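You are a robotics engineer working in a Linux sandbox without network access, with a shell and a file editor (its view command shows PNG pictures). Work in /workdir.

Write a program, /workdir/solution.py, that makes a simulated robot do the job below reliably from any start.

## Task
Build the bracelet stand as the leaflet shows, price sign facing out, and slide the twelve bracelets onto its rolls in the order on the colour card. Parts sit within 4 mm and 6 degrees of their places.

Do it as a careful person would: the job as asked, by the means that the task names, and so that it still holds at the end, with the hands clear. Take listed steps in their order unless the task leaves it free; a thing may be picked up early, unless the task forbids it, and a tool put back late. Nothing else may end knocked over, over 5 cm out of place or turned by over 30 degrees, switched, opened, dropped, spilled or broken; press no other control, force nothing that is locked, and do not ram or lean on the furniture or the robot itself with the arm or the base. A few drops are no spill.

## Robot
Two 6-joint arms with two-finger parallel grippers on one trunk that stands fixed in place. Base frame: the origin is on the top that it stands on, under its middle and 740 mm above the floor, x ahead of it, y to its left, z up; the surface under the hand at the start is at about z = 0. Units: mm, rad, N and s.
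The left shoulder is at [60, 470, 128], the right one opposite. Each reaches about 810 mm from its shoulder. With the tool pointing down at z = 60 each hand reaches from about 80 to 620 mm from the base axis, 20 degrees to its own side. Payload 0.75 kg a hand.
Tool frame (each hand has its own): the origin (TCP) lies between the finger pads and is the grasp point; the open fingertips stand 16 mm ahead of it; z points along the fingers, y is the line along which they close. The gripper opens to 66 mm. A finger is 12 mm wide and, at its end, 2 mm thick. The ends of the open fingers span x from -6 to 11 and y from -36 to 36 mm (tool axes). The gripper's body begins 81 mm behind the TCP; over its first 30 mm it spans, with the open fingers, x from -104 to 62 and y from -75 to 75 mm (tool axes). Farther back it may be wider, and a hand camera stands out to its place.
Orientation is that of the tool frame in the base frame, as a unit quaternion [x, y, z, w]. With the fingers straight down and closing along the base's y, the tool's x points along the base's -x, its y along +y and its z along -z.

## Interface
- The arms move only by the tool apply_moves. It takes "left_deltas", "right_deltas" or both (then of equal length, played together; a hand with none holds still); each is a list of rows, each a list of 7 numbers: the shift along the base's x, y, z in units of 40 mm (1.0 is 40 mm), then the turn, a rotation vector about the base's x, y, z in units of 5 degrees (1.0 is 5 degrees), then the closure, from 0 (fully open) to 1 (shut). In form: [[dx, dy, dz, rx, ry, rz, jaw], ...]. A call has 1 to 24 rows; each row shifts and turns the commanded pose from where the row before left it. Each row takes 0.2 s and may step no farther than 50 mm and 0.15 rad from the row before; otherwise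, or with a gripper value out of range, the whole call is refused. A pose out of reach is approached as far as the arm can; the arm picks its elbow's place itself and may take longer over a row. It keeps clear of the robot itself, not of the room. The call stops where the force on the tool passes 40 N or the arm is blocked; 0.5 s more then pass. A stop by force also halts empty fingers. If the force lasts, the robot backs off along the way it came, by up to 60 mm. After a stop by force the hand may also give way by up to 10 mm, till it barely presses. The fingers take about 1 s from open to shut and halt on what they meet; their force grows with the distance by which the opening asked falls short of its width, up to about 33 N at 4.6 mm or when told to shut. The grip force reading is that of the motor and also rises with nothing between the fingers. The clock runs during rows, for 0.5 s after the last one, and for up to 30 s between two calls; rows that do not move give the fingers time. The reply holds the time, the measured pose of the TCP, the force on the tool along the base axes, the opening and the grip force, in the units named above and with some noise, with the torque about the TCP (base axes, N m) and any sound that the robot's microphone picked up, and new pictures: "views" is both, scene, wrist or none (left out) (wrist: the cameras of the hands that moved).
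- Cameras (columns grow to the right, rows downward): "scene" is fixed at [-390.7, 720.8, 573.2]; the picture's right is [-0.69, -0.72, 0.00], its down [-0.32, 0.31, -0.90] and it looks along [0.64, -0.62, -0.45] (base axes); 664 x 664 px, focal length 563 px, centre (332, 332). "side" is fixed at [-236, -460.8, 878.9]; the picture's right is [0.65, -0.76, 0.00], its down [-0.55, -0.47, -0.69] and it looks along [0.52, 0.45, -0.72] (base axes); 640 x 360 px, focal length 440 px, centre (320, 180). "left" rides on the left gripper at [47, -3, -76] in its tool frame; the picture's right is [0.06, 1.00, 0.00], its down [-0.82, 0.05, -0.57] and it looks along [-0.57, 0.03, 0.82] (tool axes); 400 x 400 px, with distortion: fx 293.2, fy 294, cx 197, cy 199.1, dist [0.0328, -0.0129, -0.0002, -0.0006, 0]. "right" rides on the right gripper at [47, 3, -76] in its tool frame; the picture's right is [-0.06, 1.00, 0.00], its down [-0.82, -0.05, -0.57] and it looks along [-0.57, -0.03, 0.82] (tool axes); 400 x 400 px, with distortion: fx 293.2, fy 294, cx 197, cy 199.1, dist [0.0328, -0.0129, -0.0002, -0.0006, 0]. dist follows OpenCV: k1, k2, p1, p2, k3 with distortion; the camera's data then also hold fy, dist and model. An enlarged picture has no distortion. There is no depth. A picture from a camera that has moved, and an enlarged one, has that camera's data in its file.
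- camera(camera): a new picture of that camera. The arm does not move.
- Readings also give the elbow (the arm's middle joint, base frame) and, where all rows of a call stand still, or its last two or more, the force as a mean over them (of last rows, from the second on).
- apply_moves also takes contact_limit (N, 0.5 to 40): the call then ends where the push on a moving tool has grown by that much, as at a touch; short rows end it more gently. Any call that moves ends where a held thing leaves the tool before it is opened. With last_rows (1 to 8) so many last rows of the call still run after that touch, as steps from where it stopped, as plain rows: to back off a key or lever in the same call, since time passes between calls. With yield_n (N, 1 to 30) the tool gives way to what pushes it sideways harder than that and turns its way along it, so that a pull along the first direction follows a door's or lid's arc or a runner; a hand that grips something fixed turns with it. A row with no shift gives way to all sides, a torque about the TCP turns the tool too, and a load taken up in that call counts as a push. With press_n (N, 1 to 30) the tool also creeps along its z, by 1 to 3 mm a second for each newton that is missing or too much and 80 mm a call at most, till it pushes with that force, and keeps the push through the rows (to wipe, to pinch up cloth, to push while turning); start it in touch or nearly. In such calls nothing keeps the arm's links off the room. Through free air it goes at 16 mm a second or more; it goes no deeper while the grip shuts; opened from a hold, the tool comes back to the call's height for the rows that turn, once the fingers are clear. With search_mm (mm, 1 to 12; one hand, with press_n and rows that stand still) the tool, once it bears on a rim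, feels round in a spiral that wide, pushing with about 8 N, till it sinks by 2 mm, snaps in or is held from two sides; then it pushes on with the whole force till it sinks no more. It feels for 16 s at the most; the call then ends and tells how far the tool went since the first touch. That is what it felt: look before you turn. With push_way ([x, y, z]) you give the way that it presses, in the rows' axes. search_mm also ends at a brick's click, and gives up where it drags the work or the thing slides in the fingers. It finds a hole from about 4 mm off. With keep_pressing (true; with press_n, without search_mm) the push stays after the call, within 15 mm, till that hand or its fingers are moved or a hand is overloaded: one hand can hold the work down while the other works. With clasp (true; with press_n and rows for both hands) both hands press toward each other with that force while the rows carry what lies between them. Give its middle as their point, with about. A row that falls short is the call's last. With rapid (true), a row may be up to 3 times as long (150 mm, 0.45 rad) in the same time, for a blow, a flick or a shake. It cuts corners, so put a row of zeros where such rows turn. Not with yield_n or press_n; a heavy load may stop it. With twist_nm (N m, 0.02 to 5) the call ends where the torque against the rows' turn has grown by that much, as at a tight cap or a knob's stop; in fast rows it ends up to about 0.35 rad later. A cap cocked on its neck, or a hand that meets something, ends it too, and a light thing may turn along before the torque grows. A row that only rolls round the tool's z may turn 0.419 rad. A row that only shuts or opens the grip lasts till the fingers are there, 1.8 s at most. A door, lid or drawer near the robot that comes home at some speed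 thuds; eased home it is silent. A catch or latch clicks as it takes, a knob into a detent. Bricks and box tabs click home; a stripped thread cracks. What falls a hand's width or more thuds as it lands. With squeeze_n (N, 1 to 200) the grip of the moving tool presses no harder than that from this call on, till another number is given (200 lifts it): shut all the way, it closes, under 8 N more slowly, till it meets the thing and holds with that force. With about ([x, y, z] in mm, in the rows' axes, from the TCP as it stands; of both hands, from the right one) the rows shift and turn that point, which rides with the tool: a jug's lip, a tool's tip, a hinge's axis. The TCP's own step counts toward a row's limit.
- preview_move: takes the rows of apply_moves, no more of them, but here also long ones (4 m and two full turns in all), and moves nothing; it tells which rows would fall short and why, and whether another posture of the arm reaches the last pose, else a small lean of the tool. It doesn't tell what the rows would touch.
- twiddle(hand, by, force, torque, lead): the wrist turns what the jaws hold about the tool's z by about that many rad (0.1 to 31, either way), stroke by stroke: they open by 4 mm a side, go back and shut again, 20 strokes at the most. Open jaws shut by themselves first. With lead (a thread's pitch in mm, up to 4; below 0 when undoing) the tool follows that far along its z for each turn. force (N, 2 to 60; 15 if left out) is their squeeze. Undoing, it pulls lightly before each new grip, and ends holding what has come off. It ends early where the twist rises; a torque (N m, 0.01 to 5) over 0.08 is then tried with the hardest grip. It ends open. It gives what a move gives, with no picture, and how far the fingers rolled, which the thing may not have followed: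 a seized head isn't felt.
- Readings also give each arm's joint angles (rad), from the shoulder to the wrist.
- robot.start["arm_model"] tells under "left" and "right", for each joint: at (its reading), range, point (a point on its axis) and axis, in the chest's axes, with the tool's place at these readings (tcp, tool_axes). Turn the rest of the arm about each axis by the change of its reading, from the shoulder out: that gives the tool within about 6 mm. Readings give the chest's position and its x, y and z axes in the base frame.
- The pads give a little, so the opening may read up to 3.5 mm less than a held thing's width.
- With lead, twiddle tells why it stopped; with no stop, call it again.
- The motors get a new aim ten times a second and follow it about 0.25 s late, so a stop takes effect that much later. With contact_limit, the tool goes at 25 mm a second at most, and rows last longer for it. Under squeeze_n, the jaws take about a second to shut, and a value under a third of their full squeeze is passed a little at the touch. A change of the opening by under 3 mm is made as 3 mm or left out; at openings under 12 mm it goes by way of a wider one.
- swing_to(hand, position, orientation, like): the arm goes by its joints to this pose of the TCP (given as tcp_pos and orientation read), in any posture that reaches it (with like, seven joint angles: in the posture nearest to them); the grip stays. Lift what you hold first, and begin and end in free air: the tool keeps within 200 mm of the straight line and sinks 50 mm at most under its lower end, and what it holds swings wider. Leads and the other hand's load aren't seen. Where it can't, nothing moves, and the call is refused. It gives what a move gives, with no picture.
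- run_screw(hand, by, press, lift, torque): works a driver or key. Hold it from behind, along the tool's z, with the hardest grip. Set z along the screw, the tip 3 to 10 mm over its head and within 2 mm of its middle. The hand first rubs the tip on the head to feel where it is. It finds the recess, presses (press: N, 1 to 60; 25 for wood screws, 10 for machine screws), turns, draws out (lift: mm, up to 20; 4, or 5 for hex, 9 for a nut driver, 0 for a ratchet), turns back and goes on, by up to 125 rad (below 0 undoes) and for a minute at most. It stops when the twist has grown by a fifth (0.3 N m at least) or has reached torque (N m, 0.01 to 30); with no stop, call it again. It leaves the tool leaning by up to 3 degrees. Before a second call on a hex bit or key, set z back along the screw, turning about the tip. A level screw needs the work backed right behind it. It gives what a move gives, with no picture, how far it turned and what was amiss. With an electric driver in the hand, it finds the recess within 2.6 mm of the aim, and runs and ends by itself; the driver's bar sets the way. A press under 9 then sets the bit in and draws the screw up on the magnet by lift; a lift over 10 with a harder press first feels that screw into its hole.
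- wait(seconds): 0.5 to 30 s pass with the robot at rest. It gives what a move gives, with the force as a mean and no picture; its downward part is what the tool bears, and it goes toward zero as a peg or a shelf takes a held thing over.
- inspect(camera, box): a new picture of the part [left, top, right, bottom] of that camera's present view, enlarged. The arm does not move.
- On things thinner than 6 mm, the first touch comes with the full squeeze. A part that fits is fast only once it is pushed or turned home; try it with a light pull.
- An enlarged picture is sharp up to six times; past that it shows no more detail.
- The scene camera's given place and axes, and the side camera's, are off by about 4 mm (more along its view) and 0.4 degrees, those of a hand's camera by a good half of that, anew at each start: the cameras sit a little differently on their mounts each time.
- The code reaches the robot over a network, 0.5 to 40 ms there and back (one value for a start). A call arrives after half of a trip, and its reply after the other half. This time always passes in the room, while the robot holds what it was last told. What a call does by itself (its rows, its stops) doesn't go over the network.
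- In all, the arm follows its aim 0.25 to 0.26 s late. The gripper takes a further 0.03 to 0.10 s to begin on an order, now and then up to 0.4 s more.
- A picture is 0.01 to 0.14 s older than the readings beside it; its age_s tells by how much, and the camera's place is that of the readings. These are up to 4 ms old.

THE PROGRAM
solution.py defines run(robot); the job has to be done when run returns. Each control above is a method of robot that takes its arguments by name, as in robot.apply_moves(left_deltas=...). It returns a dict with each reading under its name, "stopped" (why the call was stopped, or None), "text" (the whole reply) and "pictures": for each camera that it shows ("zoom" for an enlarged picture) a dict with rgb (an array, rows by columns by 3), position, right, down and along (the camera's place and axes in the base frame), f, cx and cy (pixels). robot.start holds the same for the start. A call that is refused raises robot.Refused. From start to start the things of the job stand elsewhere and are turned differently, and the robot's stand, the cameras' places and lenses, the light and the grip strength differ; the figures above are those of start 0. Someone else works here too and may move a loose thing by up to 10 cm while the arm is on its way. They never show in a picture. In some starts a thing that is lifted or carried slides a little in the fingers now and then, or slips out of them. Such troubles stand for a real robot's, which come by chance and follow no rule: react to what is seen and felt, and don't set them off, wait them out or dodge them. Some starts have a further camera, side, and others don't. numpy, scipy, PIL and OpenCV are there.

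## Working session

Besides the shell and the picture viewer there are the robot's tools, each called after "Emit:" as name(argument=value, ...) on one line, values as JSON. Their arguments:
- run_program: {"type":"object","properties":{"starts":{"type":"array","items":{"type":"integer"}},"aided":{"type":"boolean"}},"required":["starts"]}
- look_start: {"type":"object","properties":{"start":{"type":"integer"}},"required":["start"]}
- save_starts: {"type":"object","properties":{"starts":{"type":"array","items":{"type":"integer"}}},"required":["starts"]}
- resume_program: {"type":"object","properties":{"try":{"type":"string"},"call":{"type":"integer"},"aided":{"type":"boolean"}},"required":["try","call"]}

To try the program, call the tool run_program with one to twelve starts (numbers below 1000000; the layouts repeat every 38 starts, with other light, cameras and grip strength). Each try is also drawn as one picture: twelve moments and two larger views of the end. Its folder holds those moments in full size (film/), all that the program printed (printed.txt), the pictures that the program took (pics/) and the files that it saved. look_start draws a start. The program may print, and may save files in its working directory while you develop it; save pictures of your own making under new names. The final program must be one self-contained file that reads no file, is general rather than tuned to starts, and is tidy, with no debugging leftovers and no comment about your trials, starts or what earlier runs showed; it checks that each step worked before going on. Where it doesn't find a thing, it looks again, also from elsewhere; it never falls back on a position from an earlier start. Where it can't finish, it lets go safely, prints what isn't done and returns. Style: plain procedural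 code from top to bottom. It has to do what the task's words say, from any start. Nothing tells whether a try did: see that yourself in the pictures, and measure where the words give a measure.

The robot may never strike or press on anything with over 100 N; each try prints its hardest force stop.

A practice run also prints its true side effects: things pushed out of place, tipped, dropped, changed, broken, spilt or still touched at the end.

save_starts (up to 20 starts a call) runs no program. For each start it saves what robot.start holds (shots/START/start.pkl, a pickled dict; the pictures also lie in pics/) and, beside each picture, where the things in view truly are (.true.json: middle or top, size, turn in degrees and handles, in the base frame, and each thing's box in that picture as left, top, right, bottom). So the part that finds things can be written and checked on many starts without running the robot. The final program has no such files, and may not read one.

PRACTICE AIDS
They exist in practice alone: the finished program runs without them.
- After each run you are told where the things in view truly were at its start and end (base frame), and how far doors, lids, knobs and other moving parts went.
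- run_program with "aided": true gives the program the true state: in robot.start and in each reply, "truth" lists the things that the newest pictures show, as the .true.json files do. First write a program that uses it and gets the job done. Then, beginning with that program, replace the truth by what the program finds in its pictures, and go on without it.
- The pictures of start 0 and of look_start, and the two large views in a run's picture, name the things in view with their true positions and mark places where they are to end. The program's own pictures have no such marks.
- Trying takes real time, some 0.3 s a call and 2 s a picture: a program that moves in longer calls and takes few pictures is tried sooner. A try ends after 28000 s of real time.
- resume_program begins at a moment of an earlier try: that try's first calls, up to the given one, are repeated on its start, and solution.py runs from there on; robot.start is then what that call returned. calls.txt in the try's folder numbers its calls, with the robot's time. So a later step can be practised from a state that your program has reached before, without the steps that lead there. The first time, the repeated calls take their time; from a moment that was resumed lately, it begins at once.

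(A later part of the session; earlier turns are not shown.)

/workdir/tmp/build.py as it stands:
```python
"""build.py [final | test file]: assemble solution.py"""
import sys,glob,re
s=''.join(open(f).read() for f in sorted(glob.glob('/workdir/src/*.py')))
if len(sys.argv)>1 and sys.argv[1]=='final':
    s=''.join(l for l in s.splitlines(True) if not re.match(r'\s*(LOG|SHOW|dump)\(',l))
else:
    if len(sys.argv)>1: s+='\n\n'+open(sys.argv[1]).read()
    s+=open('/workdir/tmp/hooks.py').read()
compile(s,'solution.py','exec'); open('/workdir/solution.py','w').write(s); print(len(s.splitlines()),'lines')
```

View /workdir/tmp/o.png

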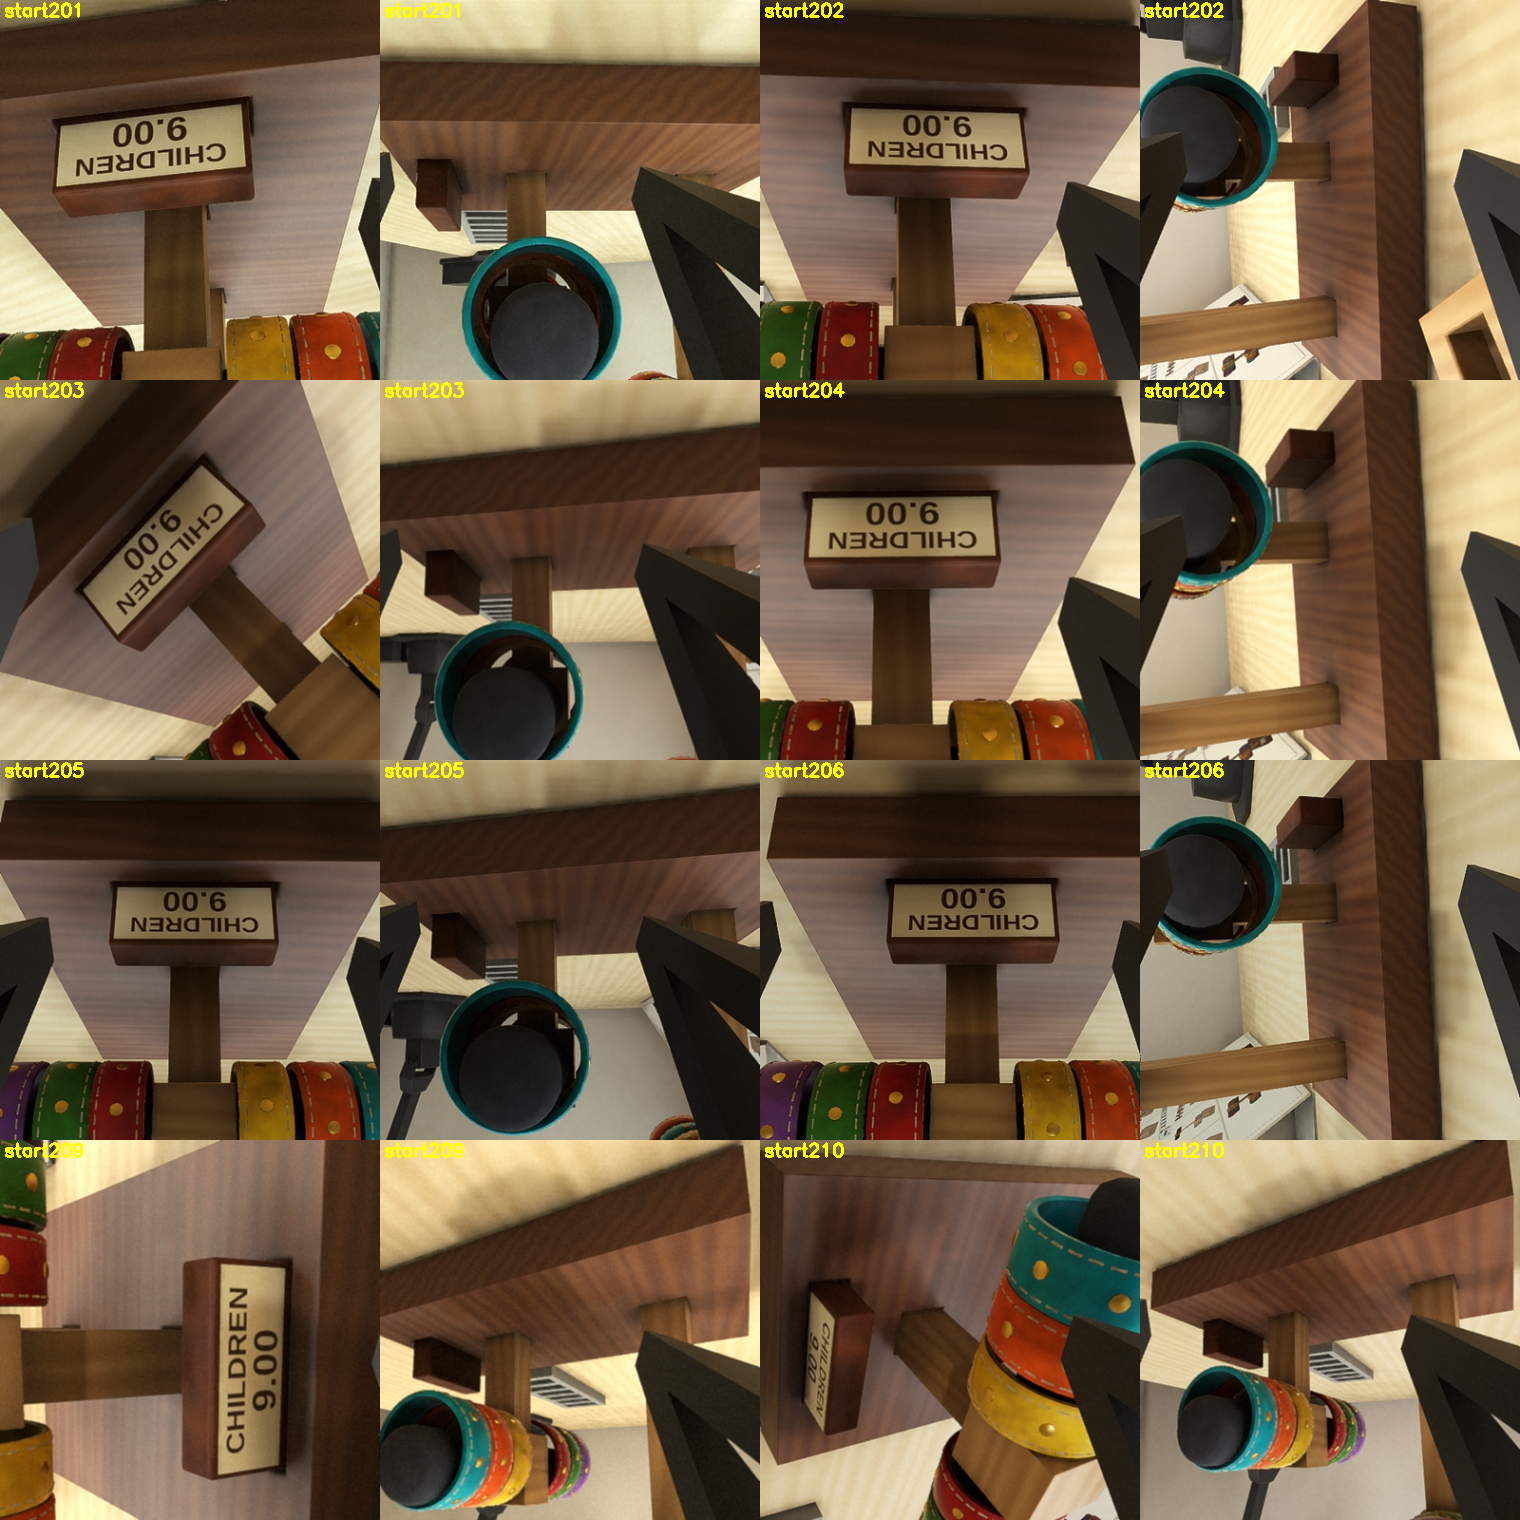

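```bash
cd /workdir; python3 tmp/build.py final; sed -n 1,530p solution.py
```

```text
2027 lines
"""Builds the bracelet stand and threads the twelve bracelets onto its rolls.

The hand cameras find every part by its colour and edges. Both arms are calibrated on the
stand's base, each part is looked at again just before it is taken, and each placement is
measured before the next step begins. Lengths are in mm, poses are 4 x 4 matrices.
"""
import cv2
import numpy as np
from numpy.linalg import inv, norm
from scipy.ndimage import gaussian_filter1d
from scipy.optimize import least_squares
from scipy.spatial.distance import cdist
from scipy.spatial.transform import Rotation

DEG = np.pi / 180
X, Y, Z = np.eye(3)
HANDS = ('left', 'right')
RANDOM = np.random.default_rng(0)


class Setback(Exception):
    """A step did not work out and has to be tried afresh."""


# ---------------------------------------------------------------- poses

def frame(shift=(0, 0, 0), rotation=(0, 0, 0)):
    shift, rotation = np.broadcast_arrays(np.asarray(shift, float), np.asarray(rotation, float))
    pose = np.zeros(shift.shape[:-1] + (4, 4))
    pose[..., :3, :3] = Rotation.from_rotvec(rotation.reshape(-1, 3).copy()).as_matrix().reshape(shift.shape + (3,))
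    pose[..., :3, 3] = shift
    pose[..., 3, 3] = 1
    return pose


def turn(axis, angle):
    return frame(rotation=np.multiply.outer(angle, axis))


def apply(pose, points):
    return np.asarray(points, float) @ np.swapaxes(pose[..., :3, :3], -1, -2) + pose[..., None, :3, 3]


def difference(start, end):
    """Shift and rotation vector, in the room's axes, that lead from one pose to another."""
    rotation = end[..., :3, :3] @ np.swapaxes(start[..., :3, :3], -1, -2)
    shift = end[..., :3, 3] - start[..., :3, 3]
    return np.concatenate([shift, Rotation.from_matrix(rotation).as_rotvec()], -1)


def motion_about(centre, step):
    return frame(centre + step[..., :3], step[..., 3:]) @ frame(-centre)


def unit(vectors):
    return vectors / (norm(vectors, axis=-1, keepdims=True) + 1e-12)


# ---------------------------------------------------------------- the things

COLOURS = ('red', 'orange', 'yellow', 'green', 'teal', 'purple')
BORE = 25
ROUNDING = {'box': 0, 'rod': 5, 'ring': 1.5}
CARD_BARS = [(x, 0, z) for z in (-49, 12.5) for x in (-74.5, -52, -29, 29, 52, 74.5)]

# Each part: form, centre, half sizes, paint. Round parts lie along x.
PARTS = {
    'base': [('box', (0, 0, 1.25), (70, 105, 13.75), 'walnut')],
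    'short post': [('box', (0, 0, -8.5), (11, 11, 42.5), 'oak'), ('box', (0, 0, 41.5), (7, 7, 7.5), 'oak')],
    'tall post': [('box', (0, 0, -8.5), (11, 11, 80), 'oak'), ('box', (0, 0, 79), (7, 7, 7.5), 'oak')],
    'roll': [('box', (0, 0, 0), (16, 21, 21), 'oak'), ('rod', (0, 0, 0), (92, 18, 18), 'velvet')],
    'bracelet': [('ring', (0, 0, 0), (10, 28, 28), None)],
    'sign': [('box', (0, 0, 0), (30, 8, 22.5), 'walnut')],
    'holder': [('box', (0, 0, 0), (60, 25, 12), 'oak')],
    'rack': [('box', (0, 0, 0), (95, 30, 7), 'pale')],
    'card': [('box', (0, 0, 0), (100, 1, 75), 'pale')] + [('box', bar, (9, 1, 18), 'coloured') for bar in CARD_BARS],
    'leaflet': [('box', (0, 25, 0), (212, 26, 148.5), 'pale')],
    'sheet': [('box', (0, 0, 0), (210, 0.5, 148.5), 'pale')],
    'foot': [('rod', (0, 0, 0), (55, 113, 113), 'velvet')],
    'trunk': [('rod', (0, 0, 0), (400, 55, 55), 'velvet')],
    'built stand': [('box', (0, -35, 60), (102, 40, 75), None), ('box', (0, 65, 100), (102, 40, 110), None)],
}
IN_HOLDER = {'holder': (0, 0, 0), 'short post': (32, 0, 45), 'tall post': (-32, 0, 82.5)}
PARTS['full holder'] = [(form, np.add(centre, place), half, name)
                        for kind, place in IN_HOLDER.items() for form, centre, half, name in PARTS[kind]]
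# The ways in which a thing can rest on the table.
LYING, LEANING = turn(Y, 90 * DEG), turn(X, -30 * DEG)
RESTS = {
    'base': [frame(15 * Z)],
    'full holder': [frame(12 * Z)],
    'short post': [frame(11 * Z) @ LYING, frame(57 * Z)],
    'tall post': [frame(11 * Z) @ LYING, frame(94.5 * Z)],
    'roll': [frame(21 * Z)],
    'bracelet': [frame(10 * Z) @ LYING, frame(28.5 * Z)],
    'sign': [frame(22.5 * Z), frame(8 * Z) @ turn(X, 90 * DEG), frame(30 * Z) @ LYING],
    'rack': [frame(7 * Z)],
    'card': [frame(65 * Z) @ LEANING],
    'leaflet': [frame(132.6 * Z) @ LEANING],
}
PUT_DOWN = {'sign': RESTS['sign'][0][None], 'bracelet': np.array(RESTS['bracelet']),
            'roll': RESTS['roll'][0] @ turn(X, np.arange(4) * 90 * DEG),
            'short post': RESTS['short post'][0][None], 'tall post': RESTS['tall post'][0][None]}
LOOSE = (*PUT_DOWN, 'holder', 'rack')
# Openings and labels in the faces: centre and half sizes.
POCKETS = {
    'base': [((0, -35, 15), (11.5, 11.5, 0)), ((0, 65, 15), (11.5, 11.5, 0)), ((0, -85, 15), (30.5, 8.5, 0))],
    'holder': [((x, 0, 12), (12.7, 12.7, 0)) for x in (-32, 32)],
    'rack': [((x, 0, 7), (11, 23.5, 0)) for x in range(-75, 76, 30)],
    'roll': [((0, 0, -21), (7.8, 7.8, 0))],
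    'sign': [((0, -8, 10.3), (28.7, 0, 11.7))],
}
THINGS = []


def add_thing(kind, pose, colour=None):
    THINGS.append({'kind': kind, 'pose': pose, 'colour': colour, 'hand': None, 'fitted': False, 'lost': False,
                   'on': None, 'failed grasps': []})


def all_but(*left_out):
    return [thing for thing in THINGS if not any(thing is other for other in left_out)]


def radius_of(kind):
    return max(norm(np.abs(centre) + half) for _, centre, half, _ in PARTS[kind])


def corners_of(form, centre, half):
    angles = np.arange(12) * np.pi / 6
    section = np.c_[np.cos(angles), np.sin(angles)] if form != 'box' else np.array([(1, 1), (1, -1), (-1, 1), (-1, -1)])
    return centre + np.array([(x, y, z) for x in (-1, 0, 1) for y, z in section]) * half


def distance_to(thing, points):
    """Signed distance from points to a thing's surface."""
    local = apply(inv(thing['pose']), points)
    nearest = np.inf
    for form, centre, half, _ in PARTS[thing['kind']]:
        beyond = np.abs(local - centre) - half
        if form != 'box':
            radial = np.hypot(local[..., 1], local[..., 2])
            outward = radial - half[1] if form == 'rod' else np.maximum(radial - half[1], BORE - radial)
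            beyond = np.stack([beyond[..., 0], outward], -1)
        nearest = np.minimum(nearest, norm(np.maximum(beyond, 0), axis=-1) + np.minimum(beyond.max(-1), 0))
    return nearest


def in_the_way(thing, eye, points, skin=0.25):
    """Whether a thing cuts the lines of sight from the eye to the points."""
    to_local = inv(thing['pose'])
    start = apply(to_local, [eye])[0]
    rays = apply(to_local, points) - start + 1e-9
    cut = np.zeros(len(rays), bool)
    for form, centre, half, _ in PARTS[thing['kind']]:
        origin, half = start - centre, half - ROUNDING[form] * X - skin
        low, high = (-half - origin) / rays, (half - origin) / rays
        enter = np.maximum(np.minimum(low, high).max(1), 0)
        leave = np.minimum(np.maximum(low, high).min(1), 1)
        if form != 'box':
            square = (rays[:, 1:] ** 2).sum(1)
            middle = -(rays[:, 1:] @ origin[1:]) / square
            chord = np.sqrt(np.maximum(middle ** 2 - (origin[1:] @ origin[1:] - half[1] ** 2) / square, 0))
            enter, leave = np.maximum(enter, middle - chord), np.minimum(leave, middle + chord)
        solid = enter < leave
        if form == 'ring':
            solid &= np.maximum(*[norm(origin[1:] + t[:, None] * rays[:, 1:], axis=1) for t in (enter, leave)]) > BORE + skin
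        cut |= solid
    return cut


def edge_points(thing, eye, spacing):
    """Points along a thing's edges and outlines, with the edges' directions."""
    eye = apply(inv(thing['pose']), [eye])[0]
    points, ways = [], []

    def line(centre, axis, half):
        reach = half - min(spacing / 2, half / 2)
        steps = np.linspace(-reach, reach, int(2 * reach / spacing) + 2)
        points.append(centre + np.outer(steps, axis))
        ways.append(np.tile(axis, (len(steps), 1)))

    def rim(core, side, flank, rounding):
        angles = np.linspace(0, 2 * np.pi, int(2 * np.pi * core[1] / spacing) + 8, endpoint=False)
        radial = np.c_[angles * 0, np.cos(angles), np.sin(angles)]
        centres, along = side * core[0] * X + core[1] * radial, np.cross(X, radial)
        normals = unit(np.cross(centres - eye, along))
        normals *= np.sign(normals[:, :1] * side)
        shown = (normals * radial).sum(1) * flank > 0
        points.append((centres + rounding * normals)[shown])
        ways.append(along[shown])

    openings = [('box', centre, half, None) for centre, half in POCKETS.get(thing['kind'], [])]
    for form, centre, half, _ in PARTS[thing['kind']] + openings:
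        if form == 'box':
            for a, b, c in ((0, 1, 2), (1, 2, 0), (2, 0, 1)):
                for corner in {(s * half[b], t * half[c]) for s in (-1, 1) for t in (-1, 1)} if half[a] > 1 else ():
                    line(centre + corner @ np.eye(3)[[b, c]], np.eye(3)[a], half[a])
            continue
        rounding, spread = ROUNDING[form], np.arccos(min(1, half[1] / (norm(eye[1:]) + 1e-9)))
        for side in (-1, 1):
            angle = np.arctan2(eye[2], eye[1]) + side * spread
            if spread > 0:
                line(half[1] * np.array([0, np.cos(angle), np.sin(angle)]), X, half[0] - rounding)
            rim((half[0] - rounding, half[1] - rounding), side, 1, rounding)
            if form == 'ring':
                rim((half[0] - rounding, BORE + rounding), side, -1, rounding)
    return apply(thing['pose'], np.vstack(points)), np.vstack(ways) @ thing['pose'][:3, :3].T


# ---------------------------------------------------------------- the arms

SHOULDER = {'left': np.array([60, 470, 128.]), 'right': np.array([60, -470, 128.])}
JOINT_SIGNS = {'left': np.array([-1, 1, 1, -1, 1, -1]), 'right': np.ones(6)}
JOINT_LOW = np.array([-2.6, -1.7, 0.6, -2.85, 0.22, -2.8])
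JOINT_HIGH = np.array([2.6, 1.1, 2.95, 2.85, 2.08, 2.8])
# By how much friction makes each joint trail its aim; what load adds to that, and how far load makes it sag.
TRAIL = np.array([2.5, 2, 6.5, 3.8, 3.6, 2.8]) / 1000
TRAIL_UNDER_LOAD = np.array([0, 6.5, 0, 0, 0, 0]) / 1000
SAG = np.array([0, 10, 8, 0, 0, 0]) / 1000
FLANGE = turn(Y, 90 * DEG) @ frame((0, 0, 199.7))
# The edges of a finger as the hand's camera sees them; y counts from the pad.
FINGER_OUTLINE = np.array([(18.9, 22.8, -35), (8.23, 0.29, 17.26), (-1.85, 0.02, 16.59), (-25.7, 6.53, -50)])

READINGS = {}
AIM = {}
JAW = {hand: 0.0 for hand in HANDS}
JOINT_ERROR = {hand: np.zeros(6) for hand in HANDS}
CAMERA_MOUNT = {'left': frame((47.1, -3.0, -75.1), (-0.48991, -0.46186, 1.45909)),
                'right': frame((46.8, 3.2, -75.5), (-0.46855, -0.49781, 1.57433))}


def links(hand, q):
    """Poses of the forearm and the tool."""
    upper = frame(SHOULDER[hand]) @ turn(Z, q[..., 0]) @ turn(Y, q[..., 1])
    fore = upper @ frame((60, 0, 300)) @ turn(Y, q[..., 2] - np.pi / 2)
    tool = fore @ frame((300, 0, 0)) @ turn(X, q[..., 3]) @ turn(Y, q[..., 4]) @ turn(X, q[..., 5]) @ FLANGE
    return fore, tool


def forward(hand, q):
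    return links(hand, q)[1]


def inverse(hand, tool):
    """Joint angles for tool poses; poses beyond reach give a straight elbow, which is out of range."""
    wrist = tool @ inv(FLANGE)
    x, y, z = np.moveaxis(wrist[..., :3, 3] - SHOULDER[hand], -1, 0)
    out, upper = np.hypot(x, y), np.hypot(60, 300)
    span = np.hypot(out, z)
    rise = np.arctan2(z, out) + np.arccos(np.clip((span ** 2 + 60 ** 2) / (2 * upper * span), -1, 1))
    heading, shoulder = np.arctan2(y, x), np.arctan2(300, 60) - rise
    pitch = -np.arctan2(z - upper * np.sin(rise), out - upper * np.cos(rise))
    rest = turn(Y, -pitch) @ turn(Z, -heading) @ wrist
    return np.stack([heading, shoulder, pitch + np.pi / 2 - shoulder, np.arctan2(rest[..., 1, 0], -rest[..., 2, 0]),
                     np.arccos(np.clip(rest[..., 0, 0], -1, 1)), np.arctan2(rest[..., 0, 1], rest[..., 0, 2])], -1)


def loads(hand, q):
    """The leverage of the arm's weight on shoulder and elbow, in forearm lengths."""
    outward = turn(Z, q[:, 0])[:, :3, 0]
    elbow, tip = (((pose[:, :3, 3] - SHOULDER[hand]) * outward).sum(1) / 300 for pose in links(hand, q))
    on_elbow = 0.55 * np.sin(q[:, 1] + q[:, 2]) + 0.45 * (tip - elbow)
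    return np.outer(on_elbow + 1.4 * elbow, np.eye(6)[1]) + np.outer(on_elbow, np.eye(6)[2])


def joint_room(q):
    """How far, in rad, the joint nearest to the end of its range is from it."""
    return np.minimum(q - JOINT_LOW, JOINT_HIGH - q).min(-1)


def read_joints(hand):
    """The joint readings, refined by the finer reading of the tool's place."""
    tool = forward(hand, np.array(READINGS[hand + '_joint angles'])[[0, 1, 3, 4, 5, 6]] * JOINT_SIGNS[hand])
    tool[:3, 3] = READINGS[hand + '_tcp_pos']
    return inverse(hand, tool)


def joints(hand):
    return read_joints(hand) + JOINT_ERROR[hand]


def tool_pose(hand):
    return forward(hand, joints(hand))


def gap(hand):
    return READINGS[hand + '_finger_gap']


def hand_balls(opening):
    """Balls (x, y, z, radius) that fill the gripper, in the tool's frame."""
    balls = [(x, y, -94, 19) for x in (-12, 12) for y in range(-60, 61, 30)]
    balls += [(x, y, z, 17) for x, z in ((-97, -110), (-78, -119)) for y in (-10, 10)]
    balls += [(54, 0, -82, 14), (-50, 0, -125, 20), (0, 0, -135, 34), (0, 0, -170, 36), (0, 0, -205, 38)]
    for side in (-1, 1):
        balls.append((16, side * (opening / 2 + 20), -65, 18))
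        for z in (15, 11, 5, -2, -11, -22, -36, -52, -68):
            radius = min(12.5, 1.2 + 0.21 * (17 - z))
            for x in np.linspace(radius - 2.5 - 0.35 * (17 - z), 8.5 + 0.2 * (17 - z) - radius, 3):
                balls.append((x, side * (opening / 2 + radius), z, radius))
    return np.array(balls, float)


def arm_balls(hand, q, in_hand):
    """Centres and radii of the balls that fill an arm and those given in its tool's frame."""
    forearm, tool = links(hand, q)
    centres = [apply(tool, in_hand[:, :3]), apply(forearm, np.outer(np.arange(0, 260, 50), X))]
    return np.concatenate(centres, -2), np.r_[in_hand[:, 3], 50, [38] * 5]


def present_balls(hand):
    return arm_balls(hand, joints(hand), hand_balls(gap(hand)))


def other(hand):
    return HANDS[hand == 'left']


# ---------------------------------------------------------------- pictures

def project(picture, points):
    """Pixel places and depths of points in the room."""
    local = (points - picture['pose'][:3, 3]) @ picture['pose'][:3, :3]
    depth = np.maximum(local[..., 2], 1e-3)
    return local[..., :2] / depth[..., None] * picture['f'] + picture['centre'], depth


def pixel_values(layer, pixels):
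    """Values of a picture layer at the nearest pixels; the layers are blank along their border."""
    columns = np.clip(pixels[..., 0] + 0.5, 0, layer.shape[1] - 1).astype(int)
    rows = np.clip(pixels[..., 1] + 0.5, 0, layer.shape[0] - 1).astype(int)
    return layer[rows, columns]


def finger_points(opening, side, points=FINGER_OUTLINE):
    return (points + Y * opening / 2) * (1, side, 1)


def develop(hand, raw):
    """A hand camera's picture without distortion, with its pose and the pixels that no finger hides."""
    lens = np.array([[raw['f'], 0, raw['cx']], [0, raw.get('fy', raw['f']), raw['cy']], [0, 0, 1]])
    plain = np.array([[raw['f'], 0, raw['cx']], [0, raw['f'], raw['cy']], [0, 0, 1]])
    maps = cv2.initUndistortRectifyMap(lens, np.array(raw.get('dist', np.zeros(5)), float), None, plain,
                                       raw['rgb'].shape[1::-1], cv2.CV_32FC1)
    picture = {'rgb': cv2.remap(raw['rgb'].astype(np.float32), *maps, cv2.INTER_CUBIC, borderMode=cv2.BORDER_REPLICATE),
               'f': raw['f'], 'centre': plain[:2, 2], 'hand': hand, 'joints': read_joints(hand), 'gap': gap(hand),
               'pose': tool_pose(hand) @ CAMERA_MOUNT[hand], 'balls': present_balls(other(hand)), 'paints': {}}
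    return dict(picture, free=free_pixels(picture))


def free_pixels(picture):
    free = np.zeros(picture['rgb'].shape[:2], np.uint8)
    free[3:-3, 3:-3] = 1
    carriage = np.array([(-25.7, 300, -50), (30, 300, -50), (30, 30, -50)])
    for side in (-1, 1):
        outline = finger_points(picture['gap'], side, np.vstack([carriage, FINGER_OUTLINE]))
        corners = project(dict(picture, pose=CAMERA_MOUNT[picture['hand']]), outline)[0].round().astype(np.int32)
        cv2.fillPoly(free, [corners], 0)
        cv2.polylines(free, [corners], True, 0, int(picture['f'] / 35))
    return free > 0


TABLE_TINT = {}
HUES = {'red': (0, 19, 0.5), 'orange': (-37, 17, 0.6), 'yellow': (-84, 20, 0.55),
        'green': (-135, 32, 0.33), 'teal': (168, 26, 0.33), 'purple': (66, 30, 0.45)}


def tints(rgb):
    """Redness, blueness and brightness on a log scale."""
    red, green, blue = np.moveaxis(np.log(rgb.clip(0) + 6), -1, 0)
    return np.stack([red - green, blue - green, green])


def measure_table_tint(hand, pictures):
    rgb = np.vstack([picture['rgb'][picture['free']][::5] for picture in pictures])
    wood = (rgb.max(1) < 248) & (rgb.min(1) > 40) & (rgb[:, 0] > 1.25 * rgb[:, 2]) & (rgb[:, 1] > 0.7 * rgb[:, 0])
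    TABLE_TINT[hand] = np.r_[np.median(tints(rgb[wood]), 1)[:2], np.median(tints(rgb)[2])]


def paint(picture, name):
    """How much, from 0 to 1, each pixel looks like a paint. Colours are judged against the table's."""
    def above(value, level, softness):
        return np.clip(0.5 + (value - level) / softness, 0, 1)

    layers = picture['paints']
    if not layers:
        red, blue, light = tints(cv2.GaussianBlur(picture['rgb'], (0, 0), 0.7)) - np.float32(TABLE_TINT[picture['hand']])[:, None, None]
        hue, vivid, warm, ruddy = np.arctan2(blue, red) / DEG, np.hypot(red, blue), red - blue, 2 * red + blue
        for colour, (middle, width, least) in HUES.items():
            layers[colour] = above(width, np.abs((hue - middle + 180) % 360 - 180), 8) * above(vivid, least, 0.2)
        layers['coloured'] = np.max(list(layers.values()), 0)
        plain = 1 - layers['coloured']
        layers['walnut'] = plain * above(ruddy, 0.24 + 0.15 * warm.clip(0), 0.1) * above(-0.1, light, 0.2)
        layers['oak'] = (plain - layers['walnut']) * above(warm, np.clip(0.15 - 0.35 * light, 0.08, 0.3), 0.15)
        neutral = plain * above(-0.13, warm, 0.1) * above(0.2, ruddy, 0.1)
        layers['velvet'] = neutral * above(-0.5, light, 0.25)
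        layers['pale'] = neutral * above(light, -0.95, 0.3) * np.where(picture['rgb'][..., 1] > 250, 0.5, 1).astype(np.float32)
        layers['bare'] = 1 - layers['pale']
    return layers[name]


def paints_of(thing):
    return [name or thing['colour'] for _, _, _, name in PARTS[thing['kind']]]


def in_sight(picture, points, things):
    """Whether points show in a picture, or are hidden by fingers, the other arm or things."""
    eye = picture['pose'][:3, 3]
    pixels, depth = project(picture, points)
    seen = (depth > 30) & pixel_values(picture['free'], pixels)
    centres, radii = picture['balls']
    rays = points - eye
    along = np.clip((centres - eye) @ rays.T / (rays ** 2).sum(1), 0, 1)
    miss = ((centres - eye) ** 2).sum(1)[:, None] + (along ** 2) * (rays ** 2).sum(1) - 2 * along * ((centres - eye) @ rays.T)
    seen &= (miss > (radii[:, None] + 2) ** 2).all(0)
    for thing in things:
        to_thing = thing['pose'][:3, 3] - eye
        near = seen & (norm(np.cross(unit(rays), to_thing), axis=1) < radius_of(thing['kind']))
        if near.any():
            seen[near] = ~in_the_way(thing, eye, points[near])
    return seen


BINS = np.arange(-40, 41)


def edge_profiles(picture, points, ways, centre, spread):
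    """Edge strength across predicted edges, and how a small motion about centre shifts them (in bins)."""
    pixels, depth = project(picture, points)
    along = unit(project(picture, points + 0.1 * ways)[0] - pixels)
    across = along[:, ::-1] * (-1, 1)
    slope = np.c_[across, -(across * (pixels - picture['centre'])).sum(1) / picture['f']]
    slope = slope * (picture['f'] / depth)[:, None] @ picture['pose'][:3, :3].T
    jacobian = np.c_[slope, np.cross(points - centre, slope)]
    pitch = max(0.4, np.percentile(norm(jacobian * spread, axis=1), 80) / 14)
    grid = (pixels[:, None] + pitch * BINS[:, None] * across[:, None]).astype(np.float32)
    strip = sum(cv2.remap(picture['rgb'], grid + np.float32(k * along[:, None]), None, cv2.INTER_LINEAR,
                          borderMode=cv2.BORDER_REPLICATE) for k in (-1.5, 0, 1.5)) / 3
    contrast = norm(gaussian_filter1d(strip, max(0.7, 0.8 / pitch), axis=1, order=1), axis=2) / min(pitch, 1)
    contrast /= np.sqrt(strip.mean(2).clip(20) / 128)
    return contrast * pixel_values(picture['free'], grid), jacobian / pitch, pitch, grid, across


def telling(jacobian, spread):
    """Weights for edge points: more for the few that alone hold the fit in some direction."""
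    scaled = jacobian * spread
    leverage = ((scaled @ inv(scaled.T @ scaled + 100 * np.eye(6))) * scaled).sum(1)
    return leverage / leverage.sum()


def best_step(strength, jacobian, spread, taken):
    """The small motion that lays most edge points on strong edges, by a narrowing random search."""
    rows, weights = np.arange(len(strength)), telling(jacobian, spread)
    blurred = np.array([gaussian_filter1d(strength, blur, axis=1) for blur in (0.7, 1.4, 2.8, 5.6)])
    blurred[..., [0, -1]] = blurred.mean()
    mean, cover = np.zeros(6), np.diag(spread ** 2)
    for _ in range(9):
        smooth = blurred[(np.log2(((jacobian @ cover) * jacobian).sum(1) + 1) / 2 - 0.8).clip(0, 3).astype(int), rows]
        steps = np.vstack([mean, mean + RANDOM.normal(size=(1500, 6)) @ np.linalg.cholesky(cover).T])
        bins = np.clip(steps @ jacobian.T + 40.5, 0, 80).astype(int)
        score = smooth[rows, bins] @ weights - 0.001 * (((steps + taken[0]) / taken[1]) ** 2).sum(1)
        best = steps[np.argsort(-score)[:40]]
        mean, cover = best[:8].mean(0), np.cov(best.T) + 0.1 * cover
    return mean


def polish(contrast, jacobian, pitch, step, taken):
    """Refines a motion by least squares on the nearest edges; also gives the share of points on an edge."""
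    rows = np.arange(len(contrast))
    peaks = contrast * (contrast >= np.roll(contrast, 1, 1)) * (contrast > np.roll(contrast, -1, 1))
    peaks[:, [0, -1]] = 0
    for reach in (2.5, 1.5, 1.0, 1.0):
        expected = jacobian @ step
        pull = peaks / (peaks + 10) * np.exp(-0.5 * ((BINS - expected[:, None]) / np.maximum(reach / pitch, 1.5)[:, None]) ** 2)
        index = pull.argmax(1).clip(1, 79)
        before, at, after = (contrast[rows, index + k] for k in (-1, 0, 1))
        miss = BINS[index] + np.clip(0.5 * (before - after) / (before - 2 * at + after - 1e-6), -0.5, 0.5) - expected
        weight = pull[rows, index] * np.minimum(pitch, 1) ** 2 / (1 + (miss * np.minimum(pitch, 1) / 0.7) ** 2)
        firmness = jacobian.T * weight @ jacobian + np.diag(taken[1] ** -2.)
        step = step + np.linalg.solve(firmness, jacobian.T @ (weight * miss) - (step + taken[0]) / taken[1] ** 2)
    close = np.abs(miss) < np.maximum(1.2 / pitch, 0.5 * norm(jacobian[:, :3], axis=1))
    return step, np.mean(close & (at > 3)), firmness


def align(things, pictures, spread, others=None):
    """The motion that lays the things' edges, as one body, on those in the pictures.

    spread: how far off they may be, as mm along and degrees about x, y and z.
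    Gives the motion, the share of edge points that it explains and its doubt in mm.
    """
    spread = np.array(spread, float) * [1, 1, 1, DEG, DEG, DEG]
    centre, total, share, doubt = things[0]['pose'][:3, 3], np.zeros(6), 0, np.inf
    others = all_but(*things) if others is None else others
    for narrowing in (1, 0.3, 0.05):
        moved = [dict(thing, pose=motion_about(centre, total) @ thing['pose']) for thing in things]
        found = []
        for picture in pictures:
            eye = picture['pose'][:3, 3]
            for thing in moved:
                spacing = max(4 * norm(thing['pose'][:3, 3] - eye) / picture['f'], radius_of(thing['kind']) / 40)
                points, ways = edge_points(thing, eye, spacing)
                seen = in_sight(picture, points, moved + others) & (np.abs((unit(points - eye) * ways).sum(1)) < 0.97)
                if seen.sum() > 4:
                    contrast, jacobian, pitch, grid, across = edge_profiles(
                        picture, points[seen], ways[seen], centre + total[:3], spread * narrowing)
                    strength = contrast / (contrast + 10) + paint_steps(picture, thing, points[seen], grid, across, pitch)
                    found.append((contrast, strength, jacobian, np.full(seen.sum(), pitch)))
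        if sum(len(entry[0]) for entry in found) < 20:
            return np.eye(4), 0, np.inf
        contrast, strength, jacobian, pitch = (np.concatenate(column) for column in zip(*found))
        step = best_step(strength, jacobian, spread * narrowing, (total, spread)) if narrowing > 0.1 else np.zeros(6)
        step, share, firmness = polish(contrast, jacobian, pitch, step, (total, spread))
        total = np.r_[total[:3] + step[:3], difference(np.eye(4), frame(rotation=step[3:]) @ frame(rotation=total[3:]))[3:]]
        doubt = np.sqrt(np.trace(inv(firmness)[:3, :3]))
    return motion_about(centre, total), share, doubt


def paint_steps(picture, thing, points, grid, across, pitch):
    """Along a thing's outline: how sharply its own paint gives way to another."""
    eye = picture['pose'][:3, 3]
    aside = np.c_[across, np.zeros(len(across))] @ picture['pose'][:3, :3].T
    before, after = (in_the_way(thing, eye, eye + 3 * (points + side * aside - eye), 0) for side in (-1, 1))
    own = pixel_values(np.max([paint(picture, name) for name in paints_of(thing)], 0), grid)
    width = max(0.7, 1.5 / pitch)
    rise = gaussian_filter1d(own, width, axis=1, order=1) * width * 2.5
    return rise * (after * 1.0 - before)[:, None] * pixel_values(picture['free'], grid)


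# ---------------------------------------------------------------- finding things
```

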